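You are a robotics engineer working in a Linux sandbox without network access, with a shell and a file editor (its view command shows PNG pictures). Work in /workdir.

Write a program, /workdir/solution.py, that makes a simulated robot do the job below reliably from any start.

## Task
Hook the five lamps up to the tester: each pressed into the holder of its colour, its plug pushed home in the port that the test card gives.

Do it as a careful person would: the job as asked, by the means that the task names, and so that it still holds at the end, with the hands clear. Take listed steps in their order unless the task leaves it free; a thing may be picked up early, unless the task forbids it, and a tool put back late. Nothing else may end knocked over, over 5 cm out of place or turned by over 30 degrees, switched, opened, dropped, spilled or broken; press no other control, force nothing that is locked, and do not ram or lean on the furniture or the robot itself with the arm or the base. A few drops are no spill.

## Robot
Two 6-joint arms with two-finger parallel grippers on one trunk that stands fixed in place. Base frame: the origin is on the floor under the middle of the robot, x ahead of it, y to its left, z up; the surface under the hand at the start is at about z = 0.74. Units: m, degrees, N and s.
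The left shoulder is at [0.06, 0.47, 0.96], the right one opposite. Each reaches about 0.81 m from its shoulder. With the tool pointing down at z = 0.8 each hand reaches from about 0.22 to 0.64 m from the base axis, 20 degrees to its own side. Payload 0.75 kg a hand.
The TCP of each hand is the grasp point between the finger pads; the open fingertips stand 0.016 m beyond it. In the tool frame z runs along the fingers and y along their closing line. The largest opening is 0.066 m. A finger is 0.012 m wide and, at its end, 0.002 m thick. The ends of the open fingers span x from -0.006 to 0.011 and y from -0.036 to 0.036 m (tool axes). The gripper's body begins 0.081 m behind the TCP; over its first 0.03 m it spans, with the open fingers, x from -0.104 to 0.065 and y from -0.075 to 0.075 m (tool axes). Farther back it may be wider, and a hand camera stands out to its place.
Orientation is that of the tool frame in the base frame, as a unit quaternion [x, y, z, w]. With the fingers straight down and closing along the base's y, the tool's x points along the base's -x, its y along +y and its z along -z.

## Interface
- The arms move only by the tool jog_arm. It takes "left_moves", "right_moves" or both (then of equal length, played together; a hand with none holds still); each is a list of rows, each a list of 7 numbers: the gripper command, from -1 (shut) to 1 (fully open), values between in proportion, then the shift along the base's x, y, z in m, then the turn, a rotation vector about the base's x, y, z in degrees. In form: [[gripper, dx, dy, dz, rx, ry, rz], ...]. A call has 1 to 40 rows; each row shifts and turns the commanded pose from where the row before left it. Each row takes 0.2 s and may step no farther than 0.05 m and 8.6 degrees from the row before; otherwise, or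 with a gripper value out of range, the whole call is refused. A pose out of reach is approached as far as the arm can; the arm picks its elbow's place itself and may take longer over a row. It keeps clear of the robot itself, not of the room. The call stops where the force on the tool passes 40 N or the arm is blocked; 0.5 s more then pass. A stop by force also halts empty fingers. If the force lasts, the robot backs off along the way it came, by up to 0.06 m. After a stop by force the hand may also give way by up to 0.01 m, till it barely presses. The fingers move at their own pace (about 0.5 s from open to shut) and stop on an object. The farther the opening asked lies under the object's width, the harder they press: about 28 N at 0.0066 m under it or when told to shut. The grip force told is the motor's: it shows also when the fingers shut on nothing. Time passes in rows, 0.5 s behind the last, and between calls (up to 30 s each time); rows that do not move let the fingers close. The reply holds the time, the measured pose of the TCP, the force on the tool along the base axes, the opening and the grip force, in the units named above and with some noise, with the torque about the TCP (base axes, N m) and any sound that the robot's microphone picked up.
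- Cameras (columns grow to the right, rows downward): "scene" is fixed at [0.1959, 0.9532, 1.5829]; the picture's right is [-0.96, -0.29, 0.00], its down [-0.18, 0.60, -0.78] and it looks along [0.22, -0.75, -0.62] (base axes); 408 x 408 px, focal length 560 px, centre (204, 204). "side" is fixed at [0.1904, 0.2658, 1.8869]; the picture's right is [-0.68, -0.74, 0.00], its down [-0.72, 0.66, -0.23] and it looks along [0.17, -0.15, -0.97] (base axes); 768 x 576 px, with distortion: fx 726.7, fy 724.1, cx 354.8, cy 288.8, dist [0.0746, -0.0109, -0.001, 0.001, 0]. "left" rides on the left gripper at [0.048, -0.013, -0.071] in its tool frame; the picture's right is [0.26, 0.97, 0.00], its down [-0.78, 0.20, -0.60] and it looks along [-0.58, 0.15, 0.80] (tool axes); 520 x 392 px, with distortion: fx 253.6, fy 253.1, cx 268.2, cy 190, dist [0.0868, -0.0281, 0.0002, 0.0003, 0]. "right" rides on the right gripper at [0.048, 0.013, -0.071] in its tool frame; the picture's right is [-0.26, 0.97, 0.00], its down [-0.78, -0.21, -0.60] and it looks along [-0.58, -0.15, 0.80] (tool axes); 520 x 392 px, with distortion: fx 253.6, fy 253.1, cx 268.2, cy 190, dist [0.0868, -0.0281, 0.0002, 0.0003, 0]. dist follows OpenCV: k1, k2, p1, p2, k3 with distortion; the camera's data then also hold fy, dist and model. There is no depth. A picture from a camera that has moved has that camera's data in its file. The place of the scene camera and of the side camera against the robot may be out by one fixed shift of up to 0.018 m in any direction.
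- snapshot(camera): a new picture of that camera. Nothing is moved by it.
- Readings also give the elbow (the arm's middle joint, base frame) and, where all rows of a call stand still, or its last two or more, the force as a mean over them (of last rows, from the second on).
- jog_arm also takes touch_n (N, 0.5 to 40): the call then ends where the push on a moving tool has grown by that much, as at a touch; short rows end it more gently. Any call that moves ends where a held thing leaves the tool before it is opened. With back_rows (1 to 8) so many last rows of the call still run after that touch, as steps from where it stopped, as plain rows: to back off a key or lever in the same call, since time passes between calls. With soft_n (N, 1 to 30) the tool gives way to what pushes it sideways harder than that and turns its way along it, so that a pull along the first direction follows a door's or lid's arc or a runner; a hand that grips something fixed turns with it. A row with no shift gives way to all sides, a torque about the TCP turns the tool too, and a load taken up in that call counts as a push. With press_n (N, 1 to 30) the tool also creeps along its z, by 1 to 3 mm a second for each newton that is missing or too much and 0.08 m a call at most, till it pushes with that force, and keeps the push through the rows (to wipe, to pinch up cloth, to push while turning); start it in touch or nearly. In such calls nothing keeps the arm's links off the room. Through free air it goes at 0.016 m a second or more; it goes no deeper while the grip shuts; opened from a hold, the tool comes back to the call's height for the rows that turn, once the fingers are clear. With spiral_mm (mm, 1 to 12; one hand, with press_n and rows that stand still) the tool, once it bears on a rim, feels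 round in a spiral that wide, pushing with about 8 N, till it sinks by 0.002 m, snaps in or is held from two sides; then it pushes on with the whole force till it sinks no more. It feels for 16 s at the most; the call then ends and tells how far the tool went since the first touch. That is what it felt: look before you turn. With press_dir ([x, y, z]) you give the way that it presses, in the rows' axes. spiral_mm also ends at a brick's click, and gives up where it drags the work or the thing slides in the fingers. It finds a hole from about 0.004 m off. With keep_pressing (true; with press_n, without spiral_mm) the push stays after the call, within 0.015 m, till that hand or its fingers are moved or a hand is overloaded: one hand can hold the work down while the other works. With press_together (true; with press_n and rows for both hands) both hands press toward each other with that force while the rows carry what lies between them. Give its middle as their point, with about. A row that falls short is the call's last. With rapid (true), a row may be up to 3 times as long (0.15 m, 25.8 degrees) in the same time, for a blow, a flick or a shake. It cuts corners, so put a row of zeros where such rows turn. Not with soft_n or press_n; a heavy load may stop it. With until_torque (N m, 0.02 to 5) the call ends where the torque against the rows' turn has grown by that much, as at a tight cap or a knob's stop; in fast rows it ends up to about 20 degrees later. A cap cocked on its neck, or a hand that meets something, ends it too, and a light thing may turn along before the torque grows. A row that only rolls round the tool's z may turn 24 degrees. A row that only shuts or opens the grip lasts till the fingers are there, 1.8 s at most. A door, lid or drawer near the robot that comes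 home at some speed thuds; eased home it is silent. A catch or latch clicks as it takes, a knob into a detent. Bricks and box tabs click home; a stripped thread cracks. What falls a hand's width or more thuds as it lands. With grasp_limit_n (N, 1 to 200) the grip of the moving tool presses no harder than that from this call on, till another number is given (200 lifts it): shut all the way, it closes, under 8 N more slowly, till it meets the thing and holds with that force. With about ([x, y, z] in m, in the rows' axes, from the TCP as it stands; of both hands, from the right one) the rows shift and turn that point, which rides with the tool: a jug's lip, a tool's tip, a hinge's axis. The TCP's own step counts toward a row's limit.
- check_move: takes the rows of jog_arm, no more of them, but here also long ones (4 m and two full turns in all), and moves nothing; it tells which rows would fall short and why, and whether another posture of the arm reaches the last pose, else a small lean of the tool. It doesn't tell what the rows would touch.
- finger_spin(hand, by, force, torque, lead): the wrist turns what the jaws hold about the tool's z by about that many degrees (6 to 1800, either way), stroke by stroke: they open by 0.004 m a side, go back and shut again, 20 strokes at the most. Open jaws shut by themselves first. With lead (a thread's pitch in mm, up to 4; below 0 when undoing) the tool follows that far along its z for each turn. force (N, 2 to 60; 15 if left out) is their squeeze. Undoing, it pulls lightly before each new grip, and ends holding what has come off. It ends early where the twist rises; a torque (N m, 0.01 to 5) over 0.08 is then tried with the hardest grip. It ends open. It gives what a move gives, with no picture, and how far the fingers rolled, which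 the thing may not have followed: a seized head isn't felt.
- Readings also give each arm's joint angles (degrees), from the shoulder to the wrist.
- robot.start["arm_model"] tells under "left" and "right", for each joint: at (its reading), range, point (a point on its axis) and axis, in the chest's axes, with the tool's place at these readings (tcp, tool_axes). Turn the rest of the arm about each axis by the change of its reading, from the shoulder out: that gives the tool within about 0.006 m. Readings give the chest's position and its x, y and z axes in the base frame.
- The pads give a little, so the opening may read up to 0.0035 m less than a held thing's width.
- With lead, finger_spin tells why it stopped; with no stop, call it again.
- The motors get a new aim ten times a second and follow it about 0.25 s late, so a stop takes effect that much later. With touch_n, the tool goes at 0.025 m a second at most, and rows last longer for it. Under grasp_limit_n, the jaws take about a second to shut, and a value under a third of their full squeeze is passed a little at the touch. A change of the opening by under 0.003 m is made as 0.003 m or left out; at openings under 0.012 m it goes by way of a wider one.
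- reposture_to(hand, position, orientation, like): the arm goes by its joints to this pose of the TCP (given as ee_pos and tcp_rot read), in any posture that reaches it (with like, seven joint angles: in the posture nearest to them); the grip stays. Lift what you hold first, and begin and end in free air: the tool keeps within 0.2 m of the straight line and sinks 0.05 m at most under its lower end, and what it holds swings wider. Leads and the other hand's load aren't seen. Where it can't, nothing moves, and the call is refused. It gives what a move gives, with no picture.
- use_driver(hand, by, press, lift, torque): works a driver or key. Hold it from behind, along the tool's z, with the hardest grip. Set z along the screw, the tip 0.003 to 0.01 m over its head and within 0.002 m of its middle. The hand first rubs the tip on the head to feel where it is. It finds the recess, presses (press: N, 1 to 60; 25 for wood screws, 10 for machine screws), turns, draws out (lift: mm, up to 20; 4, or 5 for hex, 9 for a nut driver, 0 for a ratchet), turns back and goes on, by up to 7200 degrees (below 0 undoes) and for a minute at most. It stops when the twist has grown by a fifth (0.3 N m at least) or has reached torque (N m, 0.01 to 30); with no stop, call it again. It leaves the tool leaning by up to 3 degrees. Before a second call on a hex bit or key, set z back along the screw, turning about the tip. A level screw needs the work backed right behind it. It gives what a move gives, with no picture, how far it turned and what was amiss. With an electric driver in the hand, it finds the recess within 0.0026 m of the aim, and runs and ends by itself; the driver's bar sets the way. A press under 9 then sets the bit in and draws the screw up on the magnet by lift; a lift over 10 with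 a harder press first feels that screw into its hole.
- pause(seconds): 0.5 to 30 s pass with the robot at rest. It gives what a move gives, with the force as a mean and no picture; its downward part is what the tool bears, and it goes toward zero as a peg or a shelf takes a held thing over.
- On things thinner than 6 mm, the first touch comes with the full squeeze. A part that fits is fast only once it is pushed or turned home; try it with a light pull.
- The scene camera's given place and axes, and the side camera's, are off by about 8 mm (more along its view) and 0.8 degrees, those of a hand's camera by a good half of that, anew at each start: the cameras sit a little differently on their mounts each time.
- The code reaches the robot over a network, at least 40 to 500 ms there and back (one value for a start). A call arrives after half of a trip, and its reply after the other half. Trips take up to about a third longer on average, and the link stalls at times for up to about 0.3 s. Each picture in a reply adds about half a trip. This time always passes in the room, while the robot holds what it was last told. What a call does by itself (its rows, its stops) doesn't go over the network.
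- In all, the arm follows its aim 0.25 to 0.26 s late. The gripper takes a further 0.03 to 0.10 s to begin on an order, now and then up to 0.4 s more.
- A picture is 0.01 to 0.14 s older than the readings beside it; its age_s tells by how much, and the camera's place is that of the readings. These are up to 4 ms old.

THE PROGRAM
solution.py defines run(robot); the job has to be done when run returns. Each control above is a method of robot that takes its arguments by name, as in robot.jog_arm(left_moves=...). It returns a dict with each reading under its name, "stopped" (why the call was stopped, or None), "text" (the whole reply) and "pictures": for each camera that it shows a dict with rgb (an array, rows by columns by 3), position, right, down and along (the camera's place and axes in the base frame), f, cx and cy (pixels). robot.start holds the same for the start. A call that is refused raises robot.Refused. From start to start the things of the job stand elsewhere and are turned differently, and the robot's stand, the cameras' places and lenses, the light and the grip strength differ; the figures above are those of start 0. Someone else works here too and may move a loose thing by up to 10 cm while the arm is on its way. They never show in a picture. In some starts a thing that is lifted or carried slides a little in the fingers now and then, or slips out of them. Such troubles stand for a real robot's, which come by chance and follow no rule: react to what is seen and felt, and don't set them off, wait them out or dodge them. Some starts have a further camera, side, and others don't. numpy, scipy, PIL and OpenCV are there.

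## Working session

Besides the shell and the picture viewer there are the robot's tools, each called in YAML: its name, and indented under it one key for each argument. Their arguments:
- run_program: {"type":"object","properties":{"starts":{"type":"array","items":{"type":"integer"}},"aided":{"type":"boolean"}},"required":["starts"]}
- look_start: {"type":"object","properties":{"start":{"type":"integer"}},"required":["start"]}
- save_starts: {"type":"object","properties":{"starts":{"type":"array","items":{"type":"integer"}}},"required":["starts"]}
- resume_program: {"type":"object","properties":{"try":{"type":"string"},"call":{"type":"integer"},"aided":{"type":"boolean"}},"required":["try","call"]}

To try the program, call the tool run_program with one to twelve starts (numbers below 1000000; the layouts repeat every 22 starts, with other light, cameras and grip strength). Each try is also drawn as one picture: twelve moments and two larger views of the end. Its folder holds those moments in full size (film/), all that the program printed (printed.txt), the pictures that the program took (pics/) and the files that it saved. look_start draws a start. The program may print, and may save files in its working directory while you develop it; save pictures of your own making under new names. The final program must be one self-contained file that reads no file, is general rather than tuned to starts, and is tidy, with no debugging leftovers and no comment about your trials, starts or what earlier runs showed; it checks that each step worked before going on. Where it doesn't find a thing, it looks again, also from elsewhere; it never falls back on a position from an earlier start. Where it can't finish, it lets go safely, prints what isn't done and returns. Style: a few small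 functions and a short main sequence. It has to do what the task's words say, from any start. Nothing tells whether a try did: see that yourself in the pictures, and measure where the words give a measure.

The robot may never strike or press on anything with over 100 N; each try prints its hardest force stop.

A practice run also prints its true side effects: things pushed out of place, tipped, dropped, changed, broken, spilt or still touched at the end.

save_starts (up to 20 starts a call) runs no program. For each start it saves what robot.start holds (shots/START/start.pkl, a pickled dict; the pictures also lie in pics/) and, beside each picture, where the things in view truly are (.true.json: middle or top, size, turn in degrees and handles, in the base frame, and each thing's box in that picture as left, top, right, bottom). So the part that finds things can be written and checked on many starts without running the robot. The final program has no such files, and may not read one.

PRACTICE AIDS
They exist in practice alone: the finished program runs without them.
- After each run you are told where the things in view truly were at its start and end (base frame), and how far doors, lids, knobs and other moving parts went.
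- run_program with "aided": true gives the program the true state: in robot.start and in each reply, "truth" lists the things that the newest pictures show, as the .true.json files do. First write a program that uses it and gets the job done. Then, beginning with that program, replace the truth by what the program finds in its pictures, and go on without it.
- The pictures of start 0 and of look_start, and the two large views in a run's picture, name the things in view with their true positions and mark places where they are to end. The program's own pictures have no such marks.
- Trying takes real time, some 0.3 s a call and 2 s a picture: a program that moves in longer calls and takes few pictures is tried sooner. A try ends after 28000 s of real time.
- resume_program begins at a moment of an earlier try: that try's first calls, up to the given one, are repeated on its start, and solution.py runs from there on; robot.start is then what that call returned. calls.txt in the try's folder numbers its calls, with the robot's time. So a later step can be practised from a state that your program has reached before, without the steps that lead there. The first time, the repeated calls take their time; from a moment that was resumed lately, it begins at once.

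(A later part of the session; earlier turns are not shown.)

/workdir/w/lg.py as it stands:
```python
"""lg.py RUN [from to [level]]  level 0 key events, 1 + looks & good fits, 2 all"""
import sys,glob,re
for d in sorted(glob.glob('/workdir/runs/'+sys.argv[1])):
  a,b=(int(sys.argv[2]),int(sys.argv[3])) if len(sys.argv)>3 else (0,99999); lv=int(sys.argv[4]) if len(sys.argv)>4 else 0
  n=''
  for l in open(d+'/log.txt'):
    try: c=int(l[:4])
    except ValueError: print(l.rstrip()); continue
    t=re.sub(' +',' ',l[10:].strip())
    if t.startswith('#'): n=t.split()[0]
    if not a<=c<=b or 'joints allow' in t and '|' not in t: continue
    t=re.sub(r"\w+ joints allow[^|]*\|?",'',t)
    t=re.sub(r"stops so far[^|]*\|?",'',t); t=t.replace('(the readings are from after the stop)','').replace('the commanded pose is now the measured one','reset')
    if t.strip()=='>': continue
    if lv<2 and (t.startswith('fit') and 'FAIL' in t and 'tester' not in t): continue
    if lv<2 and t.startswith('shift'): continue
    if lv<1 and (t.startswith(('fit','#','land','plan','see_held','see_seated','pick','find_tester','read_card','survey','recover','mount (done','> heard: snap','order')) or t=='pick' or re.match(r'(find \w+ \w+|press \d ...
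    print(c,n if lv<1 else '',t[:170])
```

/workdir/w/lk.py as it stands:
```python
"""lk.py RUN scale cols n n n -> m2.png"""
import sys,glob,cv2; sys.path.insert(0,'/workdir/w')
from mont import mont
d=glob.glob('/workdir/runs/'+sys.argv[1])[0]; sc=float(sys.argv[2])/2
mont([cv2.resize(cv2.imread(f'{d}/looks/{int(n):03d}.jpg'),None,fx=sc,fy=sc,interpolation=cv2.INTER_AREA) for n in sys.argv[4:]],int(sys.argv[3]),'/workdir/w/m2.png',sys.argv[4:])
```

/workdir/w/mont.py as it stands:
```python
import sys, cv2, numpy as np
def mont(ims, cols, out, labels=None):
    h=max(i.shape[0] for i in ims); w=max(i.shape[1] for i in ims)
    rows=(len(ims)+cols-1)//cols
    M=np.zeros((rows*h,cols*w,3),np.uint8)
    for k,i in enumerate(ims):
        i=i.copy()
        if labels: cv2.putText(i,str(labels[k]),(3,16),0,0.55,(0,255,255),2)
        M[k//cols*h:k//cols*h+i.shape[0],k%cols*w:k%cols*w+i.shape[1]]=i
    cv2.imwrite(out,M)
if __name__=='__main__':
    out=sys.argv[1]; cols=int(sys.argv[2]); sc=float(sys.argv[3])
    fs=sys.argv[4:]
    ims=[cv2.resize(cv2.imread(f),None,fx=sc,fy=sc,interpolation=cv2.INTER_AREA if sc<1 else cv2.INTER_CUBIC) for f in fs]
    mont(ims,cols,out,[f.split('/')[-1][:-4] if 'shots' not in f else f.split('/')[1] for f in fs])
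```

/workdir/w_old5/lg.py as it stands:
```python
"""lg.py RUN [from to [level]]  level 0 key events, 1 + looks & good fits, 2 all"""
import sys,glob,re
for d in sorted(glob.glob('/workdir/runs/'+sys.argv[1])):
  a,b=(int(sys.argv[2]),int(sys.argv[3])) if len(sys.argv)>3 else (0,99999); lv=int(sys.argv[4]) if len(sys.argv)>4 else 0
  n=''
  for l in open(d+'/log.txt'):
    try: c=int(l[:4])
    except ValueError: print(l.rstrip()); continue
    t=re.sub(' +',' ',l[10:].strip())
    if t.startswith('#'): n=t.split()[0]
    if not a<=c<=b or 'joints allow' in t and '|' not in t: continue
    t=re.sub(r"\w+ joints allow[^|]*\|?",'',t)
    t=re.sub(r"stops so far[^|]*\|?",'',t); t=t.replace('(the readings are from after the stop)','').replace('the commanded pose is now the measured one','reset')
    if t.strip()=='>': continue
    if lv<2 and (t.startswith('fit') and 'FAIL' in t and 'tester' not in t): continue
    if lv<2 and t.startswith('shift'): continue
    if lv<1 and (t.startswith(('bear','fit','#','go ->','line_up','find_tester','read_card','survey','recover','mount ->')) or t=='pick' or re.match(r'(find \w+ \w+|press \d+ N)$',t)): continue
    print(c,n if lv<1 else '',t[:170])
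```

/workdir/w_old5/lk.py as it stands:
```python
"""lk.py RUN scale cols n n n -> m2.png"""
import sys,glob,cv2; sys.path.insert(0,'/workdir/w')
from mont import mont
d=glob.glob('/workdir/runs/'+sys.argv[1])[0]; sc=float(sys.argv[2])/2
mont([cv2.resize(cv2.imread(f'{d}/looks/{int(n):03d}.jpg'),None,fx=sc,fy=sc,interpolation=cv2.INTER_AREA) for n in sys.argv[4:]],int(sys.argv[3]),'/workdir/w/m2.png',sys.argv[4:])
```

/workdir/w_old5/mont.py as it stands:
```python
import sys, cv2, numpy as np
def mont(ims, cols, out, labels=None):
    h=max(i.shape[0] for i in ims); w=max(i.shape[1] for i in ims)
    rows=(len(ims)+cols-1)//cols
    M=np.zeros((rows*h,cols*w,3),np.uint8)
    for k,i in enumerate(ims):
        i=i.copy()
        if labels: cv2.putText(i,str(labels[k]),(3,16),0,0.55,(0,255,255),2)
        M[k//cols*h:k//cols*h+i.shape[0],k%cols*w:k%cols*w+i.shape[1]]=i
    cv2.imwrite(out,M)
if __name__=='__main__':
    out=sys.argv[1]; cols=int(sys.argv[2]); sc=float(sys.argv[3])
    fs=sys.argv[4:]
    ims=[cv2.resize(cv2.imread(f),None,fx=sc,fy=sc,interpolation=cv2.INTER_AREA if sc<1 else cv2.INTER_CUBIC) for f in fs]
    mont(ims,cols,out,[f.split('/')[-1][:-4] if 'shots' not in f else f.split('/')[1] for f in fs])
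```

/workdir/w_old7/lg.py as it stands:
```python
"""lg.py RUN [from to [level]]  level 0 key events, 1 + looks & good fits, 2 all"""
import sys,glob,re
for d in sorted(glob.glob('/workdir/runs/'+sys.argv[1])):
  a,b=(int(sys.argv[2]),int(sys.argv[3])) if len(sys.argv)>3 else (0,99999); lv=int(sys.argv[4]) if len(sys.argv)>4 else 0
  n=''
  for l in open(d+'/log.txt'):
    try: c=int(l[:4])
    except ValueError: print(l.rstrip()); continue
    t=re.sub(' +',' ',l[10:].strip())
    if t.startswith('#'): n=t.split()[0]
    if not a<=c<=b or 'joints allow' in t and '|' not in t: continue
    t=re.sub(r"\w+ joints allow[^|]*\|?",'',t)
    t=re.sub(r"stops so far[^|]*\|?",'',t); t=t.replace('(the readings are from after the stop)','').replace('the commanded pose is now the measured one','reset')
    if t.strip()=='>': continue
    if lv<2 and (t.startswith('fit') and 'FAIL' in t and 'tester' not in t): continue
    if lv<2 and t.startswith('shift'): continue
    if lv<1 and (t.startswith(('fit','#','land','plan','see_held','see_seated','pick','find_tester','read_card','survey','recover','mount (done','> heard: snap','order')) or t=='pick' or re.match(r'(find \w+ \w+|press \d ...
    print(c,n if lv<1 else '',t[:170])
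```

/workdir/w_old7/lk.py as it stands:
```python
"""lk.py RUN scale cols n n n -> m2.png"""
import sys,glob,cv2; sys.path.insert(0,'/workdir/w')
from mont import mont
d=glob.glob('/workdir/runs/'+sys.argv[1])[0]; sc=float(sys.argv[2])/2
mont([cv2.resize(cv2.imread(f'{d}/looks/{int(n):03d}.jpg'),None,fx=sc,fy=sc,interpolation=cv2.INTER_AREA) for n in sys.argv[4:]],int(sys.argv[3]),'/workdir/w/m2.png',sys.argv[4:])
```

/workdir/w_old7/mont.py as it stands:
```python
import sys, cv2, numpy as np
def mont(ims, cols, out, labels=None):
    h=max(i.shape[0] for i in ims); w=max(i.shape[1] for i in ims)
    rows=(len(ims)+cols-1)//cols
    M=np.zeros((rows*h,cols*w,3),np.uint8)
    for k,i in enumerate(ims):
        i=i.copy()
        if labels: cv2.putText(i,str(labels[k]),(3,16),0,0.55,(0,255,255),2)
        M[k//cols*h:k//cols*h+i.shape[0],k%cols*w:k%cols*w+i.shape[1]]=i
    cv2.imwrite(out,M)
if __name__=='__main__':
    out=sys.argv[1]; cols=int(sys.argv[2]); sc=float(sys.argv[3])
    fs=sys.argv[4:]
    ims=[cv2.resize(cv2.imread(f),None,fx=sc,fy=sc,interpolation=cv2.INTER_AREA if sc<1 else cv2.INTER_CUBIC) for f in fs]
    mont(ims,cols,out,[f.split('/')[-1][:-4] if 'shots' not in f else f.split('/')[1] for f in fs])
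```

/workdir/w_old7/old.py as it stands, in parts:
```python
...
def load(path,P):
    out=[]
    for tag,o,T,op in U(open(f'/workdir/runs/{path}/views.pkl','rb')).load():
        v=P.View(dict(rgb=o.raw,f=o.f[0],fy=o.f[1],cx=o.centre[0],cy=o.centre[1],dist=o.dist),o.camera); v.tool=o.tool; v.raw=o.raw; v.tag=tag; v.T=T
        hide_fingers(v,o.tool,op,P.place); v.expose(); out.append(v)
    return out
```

View /workdir/w/m2.png

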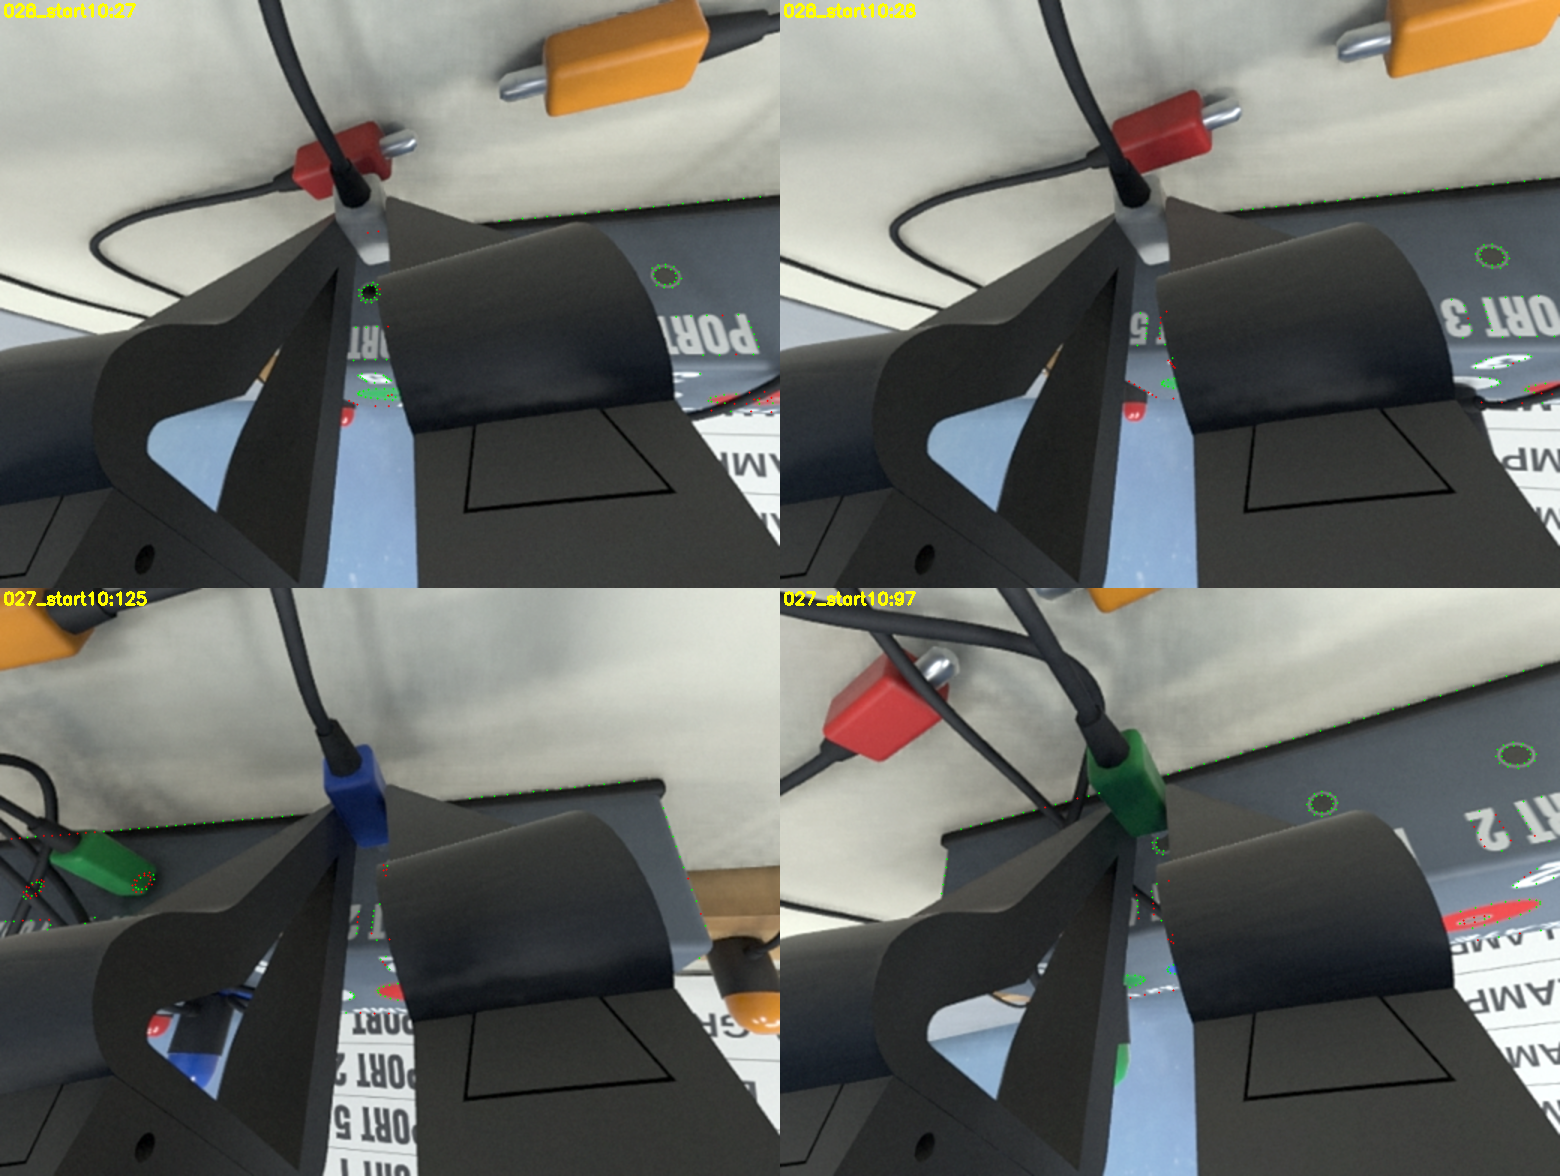

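```bash
cd /workdir
for r in 1 3 5 10 15 19; do grep -E "brace \[ -0|brace \[-0" runs/030_start$r/log.txt | tr -s ' ' | cut -d' ' -f2,9- | sed "s/^/$r: /"; done; python3 w/lg.py 030_start1 118 128 1; python3 w/lg.py 030_start15 280 288 1; python3 - <<'E'
import pickle,glob,numpy as np
for d in sorted(glob.glob('runs/030*')):
    print(d[-7:],[ (tuple(np.round(tr[2],1).tolist()),'S' if snap else 'i' if r else 'F') for c,name,side,tr,r,snap,q,F in pickle.load(open(d+'/pokes.pkl','rb')) if 'lamp' in name])
E
```

```text
1: 126 F [ 1.7 -3.9 0.9] at [-39. -8. 6.] [48. 56. 59. 38. 30. 25.]
1: 172 F [-8.8 11.8 25.2] at [-40. 6. -2.] [48. 56. 60. 37. 29. 26.]
1: 289 F [-11.2 9.2 24.3] at [26. 53. -1.] [40. 56. 60. 42. 32. 17.]
1: 353 F [-12. 10. 29.1] at [27. 76. 5.] [ 37. 51. 76. 84. 25. -24.]
1: 438 F [-7.2 3.9 25.2] at [ 24. 114. 1.] [ 35. 46. 87. 97. 24. -37.]
1: 526 F [-0.9 1.7 1.5] at [-42. 69. 26.] [ 43. 43. 89. 101. 24. -41.]
1: 561 F [ 2.4 -2.2 1.6] at [-42. 67. 26.] [ 42. 45. 86. 98. 23. -38.]
1: 594 F [-2.3 1.8 1.3] at [-44. 67. 26.] [ 42. 46. 84. 94. 24. -34.]
3: 71 F [-11.2 6.7 22.5] at [19. 84. 0.] [ 32. 50. 77. 82. 24. -22.]
5: 131 F [-5.8 -5.1 25. ] at [ 26. -57. -0.] [ 36. 39. 104. 110. 29. -55.]
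5: 211 F [ 0.6 -2.1 25.3] at [26. 11. 6.] [46. 53. 58. 16. 50. 40.]
5: 286 F [ 2.8 2.2 26.3] at [ 32. -83. 9.] [41. 40. 80. 9. 48. 48.]
10: 122 F [-7.6 12.1 29.7] at [-43. 49. 8.] [55. 60. 53. 10. 24. 67.]
10: 212 F [-12.7 17.1 31.6] at [-44. 49. 11.] [56. 59. 53. 2. 24. 76.]
10: 274 F [-9.8 9.8 27.7] at [-44. 123. 6.] [ 45. 50. 79. 90. 23. -28.]
15: 111 F [-2.7 -2. 22.4] at [ 27. -31. -5.] [38. 54. 63. 44. 34. 14.]
15: 175 F [ 0.9 -1.7 19.1] at [ 20. -69. -10.] [ 34. 48. 82. 84. 27. -28.]
15: 445 F [-2.4 4.5 30.2] at [ 30. -19. 23.] [ 46. 55. 56. -15. 35. 27.]
15: 503 F [-1.7 1.8 28.8] at [ 29. -19. 20.] [ 46. 55. 55. -14. 35. 27.]
15: 565 F [-3.8 -2.5 21.9] at [ 21. -121. -2.] [32. 47. 72. 30. 36. 27.]
15: 595 F [-0.5 -1.5 22.8] at [ 20. -123. -2.] [31. 46. 74. 31. 35. 26.]
15: 662 F [-11.5 10.9 30. ] at [28. 58. 12.] [ 36. 50. 62. 14. 47. -34.]
15: 691 F [-11.9 9.8 28.7] at [29. 59. 11.] [ 36. 50. 63. 14. 46. -114.]
19: 96 F [-9.9 -8.1 27.4] at [ 30. -26. 13.] [34. 44. 83. 60. 25. -1.]
120  hold_down left y -96
122  #36 look left [418. -15. 946.] [ 57. 41. 51. -10. 70. 30.]
122  fit tester 0.91 (503,-68,801 h3 e3) d[0.7 14.8 6.8 1.5 -4.6 2.3]
125  land -> off [0.2 -2.0 1.8 -0.1 0.1 -0.3]
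126  > stopped in row 13 (left hand): the force on the tool passed its limit at 40 N ; reset
126  brace [ -0. -0. -16.] F [ 1.7 -3.9 0.9] at [-39. -8. 6.] [48. 56. 59. 38. 30. 25.]
126  !! SETBACK the left arm was stopped
281  hold_down left y -96
283  #62 look left [421. 73. 973.] [50. 32. 60. -6. 80. 35.]
283  fit tester 0.79 (509,22,795 h-4 e1) d[23.1 -16.7 -15.7 1.8 2.4 -2.9]
285  > stopped in row 2 (left hand): the force on the tool passed its limit at 43 N  (hand on the other arm); reset
285  !! SETBACK the left arm was stopped
_start1 [((12.9, -0.6, -2.6), 'S'), ((4.4, -1.6, 0.0), 'F'), ((11.2, -0.7, -1.9), 'i'), ((11.5, -1.0, -0.5), 'S'), ((11.9, -0.8, -0.8), 'S'), ((14.0, -0.6, 1.2), 'S'), ((12.5, -1.9, -1.4), 'S')]
start10 [((10.9, -0.1, -2.4), 'i'), ((12.4, -1.5, -0.2), 'S'), ((12.0, -0.7, -1.2), 'i'), ((12.2, -0.9, -1.0), 'S'), ((12.6, -1.8, -0.5), 'S'), ((0.6, 1.8, 0.6), 'F'), ((13.5, -1.7, -0.1), 'S')]
start15 [((12.5, 0.5, -2.6), 'S'), ((15.5, -1.2, -0.1), 'S'), ((7.8, 0.0, -4.2), 'S'), ((13.3, 0.4, -1.3), 'S'), ((13.3, 1.0, -3.4), 'S')]
start19 [((0.4, -2.0, 2.8), 'F'), ((9.5, 0.6, -0.8), 'S'), ((12.2, 1.0, 0.1), 'S')]
_start3 [((12.8, 0.1, -0.8), 'S')]
_start5 [((0.4, -1.5, 2.5), 'F'), ((13.7, -0.2, -0.8), 'S'), ((12.3, -0.3, -1.5), 'S'), ((13.5, -0.4, -1.2), 'S')]
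```

```bash
cd /workdir; python3 w/lg.py 030_start10 332 393 0 | cut -c1-150; python3 w/lk.py 030_start10 0.95 3 73 75 76 77 78 80 81 83 88
```

```text
332 #72 mount =========== red plug
334 #73 find -> (330,-244,744 h132 e3) true [0.377, -0.256, 0.746] tilt 90
340 #76 approach -> right cost 0.63 angle 25 rolls 0,0 goal (-140,-80,-49 h-50 e0)
344 #77 > stopped in row 5 (right hand): the force on the tool passed its limit at 40 N ; reset
344 #77 !! SETBACK the right arm was stopped
344 #77 PRINT the right arm was stopped; trying again
347 #78 find -> (357,-239,736 h133 e7) true [0.377, -0.256, 0.746] tilt 90 rel [-104. -99. -22.]
349 #79 approach -> right cost 0.68 angle 210 rolls -180,-180 goal (-140,-80,-49 h-50 e0)
353 #80 > stopped in row 8 (right hand): the force on the tool passed its limit at 40 N ; reset
353 #80 !! SETBACK the right arm was stopped
353 #80 PRINT the right arm was stopped; trying again
356 #81 find -> (357,-241,737 h132 e6) true [0.378, -0.256, 0.746] tilt 90 rel [-103. -99. -22.]
360 #83 approach -> right cost 0.64 angle -15 rolls 0,0 goal (-140,-80,-49 h-50 e0)
367 #84 set_down
368 #84 > heard: pop
374 #85 set_down -> (307,-149,751 h-61 e-9)
379 #87 approach -> right cost 0.70 angle 25 rolls 0,-10 goal (-56,96,-29 h0 e0)
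382 #88 !! SETBACK the red plug does not show from near by
382 #88 PRINT the red plug does not show from near by; trying again
385 #89 find -> (273,-124,746 h99 e-6) true [0.295, -0.143, 0.751] tilt 76 rel [-126. 16. -22.]
387 #90 !! SETBACK the red plug is not where it was
387 #90 PRINT the red plug is not where it was; trying again
389 #91 find -> (271,-132,741 h106 e-4) true [0.295, -0.143, 0.751] tilt 76 rel [-126. 16. -22.]
391 #92 approach -> right cost 1.00 angle 30 rolls 0,-10 goal (-56,96,-29 h0 e0)
393 #93 !! SETBACK the red plug does not show from near by
393 #93 PRINT the red plug does not show from near by; trying again
393 #93 ABORT
393 #93 cpu 240
```

View /workdir/w/m2.png

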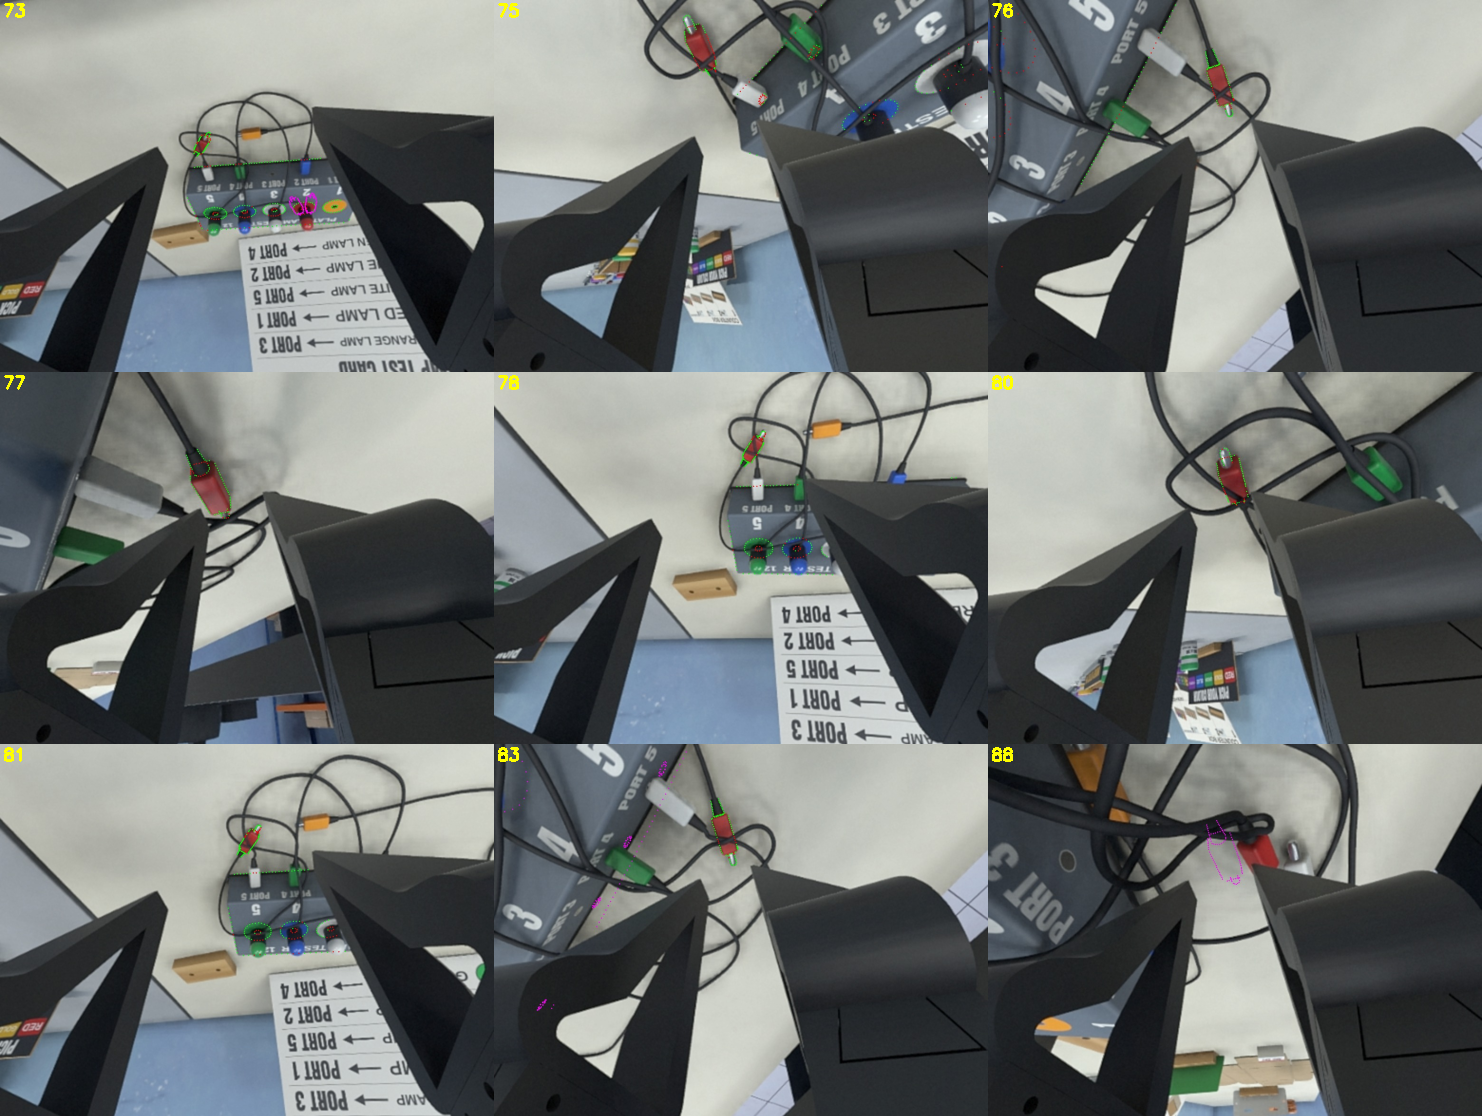

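```bash
cd /workdir
grep -E "fit (red|blue|green|white|orange) lamp|#[0-9]+ look|survey" runs/030_start5/log.txt | head -40 | tr -s ' ' | cut -c1-110; python3 w/lk.py 030_start5 1 3 4 7 8
```

```text
 3 6 #1 look right [421. -65. 985.] [ 53. 27. 68. -12. 70. 41.]
 5 11 #2 look right [ 474. -126. 987.] [ 45. 27. 68. -15. 71. 47.]
 8 21 #3 look left [482. 104. 978.] [ 44. 30. 64. -11. 70. 31.]
 11 31 #4 look right [ 401. -131. 999.] [48. 20. 74. -8. 80. 49.]
 14 47 #5 look left [366. 73. 982.] [ 59. 23. 76. -18. 73. 63.]
 17 60 #6 look right [488. -75. 958.] [ 48. 31. 70. -19. 57. 41.]
 19 64 #7 look right [317. -28. 978.] [ 67. 26. 71. -20. 77. 70.]
 21 71 #8 look right [ 438. -133. 998.] [ 47. 20. 77. -15. 70. 52.]
 24 81 #9 look left [437. 124. 988.] [ 48. 22. 75. -16. 70. 52.]
 24 81 survey 
 27 90 #10 look right [ 487. -283. 965.] [26. 17. 86. -5. 69. 27.]
 27 90 fit white lamp 0.48 (632,-65,747 h40 e2) d[8.0 -6.3 -3.8 0.2 -1.5 15.5] 
 27 90 fit white lamp 0.37 (607,-117,750 h60 e0) FAIL
 27 90 fit white lamp 0.44 (605,-131,750 h-96 e0) FAIL
 29 96 #11 look right [ 226. -155. 970.] [ 68. -0. 109. -11. 68. 72.]
 29 96 fit orange lamp 0.48 (308,-30,748 h-110 e6) d[-7.9 -1.6 -2.4 -0.1 -6.0 -1.9] 
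 29 96 fit red lamp 0.91 (483,-213,763 h116 e-88) d[-1.3 1.3 -3.2 0.0 0.9 1.9] 
 29 96 fit white lamp 0.44 (373,-122,750 h72 e0) FAIL
 29 96 fit white lamp 0.29 (373,-131,750 h-36 e0) FAIL
 29 96 fit white lamp 0.23 (379,-93,750 h-36 e0) FAIL
 29 96 fit green lamp 0.21 (383,-85,806 h144 e0) FAIL
 29 96 fit green lamp 0.43 (402,-95,806 h120 e0) FAIL
 32 111 #12 look left [223. 196. 969.] [ 65. -7. 116. -10. 68. 68.]
 32 111 fit orange lamp 0.45 (315,11,750 h84 e0) FAIL
 32 111 fit white lamp 0.50 (315,453,759 h1 e-81) d[3.4 2.9 0.7 0.0 -9.5 0.2] 
 32 111 fit white lamp 0.32 (265,95,750 h-60 e0) FAIL
 32 111 fit white lamp 0.24 (258,90,762 h0 e-90) FAIL
 32 111 fit white lamp 0.32 (253,84,750 h-132 e0) FAIL
 32 111 fit green lamp 0.33 (265,115,750 h84 e0) FAIL
 34 120 #13 look left [490. 286. 967.] [25. 16. 86. -4. 68. 26.]
 34 120 fit white lamp 0.29 (517,506,750 h108 e0) FAIL
 34 120 fit white lamp 0.25 (522,508,762 h0 e-90) FAIL
 34 120 fit white lamp 0.21 (529,527,750 h96 e0) FAIL
 34 120 fit white lamp 0.75 (485,292,768 h79 e-87) d[-6.5 0.4 1.0 0.0 -0.5 2.7] 
 34 120 fit blue lamp 0.37 (717,216,750 h0 e0) FAIL
 34 120 fit green lamp 0.40 (514,498,762 h0 e-90) FAIL
 34 120 fit green lamp 0.37 (506,518,750 h-156 e0) FAIL
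 34 120 fit green lamp 0.46 (612,230,750 h168 e0) FAIL
 34 120 fit green lamp 0.30 (521,521,750 h84 e0) FAIL
 37 130 #14 look right [ 536. -455. 965.] [ 2. 18. 84. -0. 69. 2.]
```

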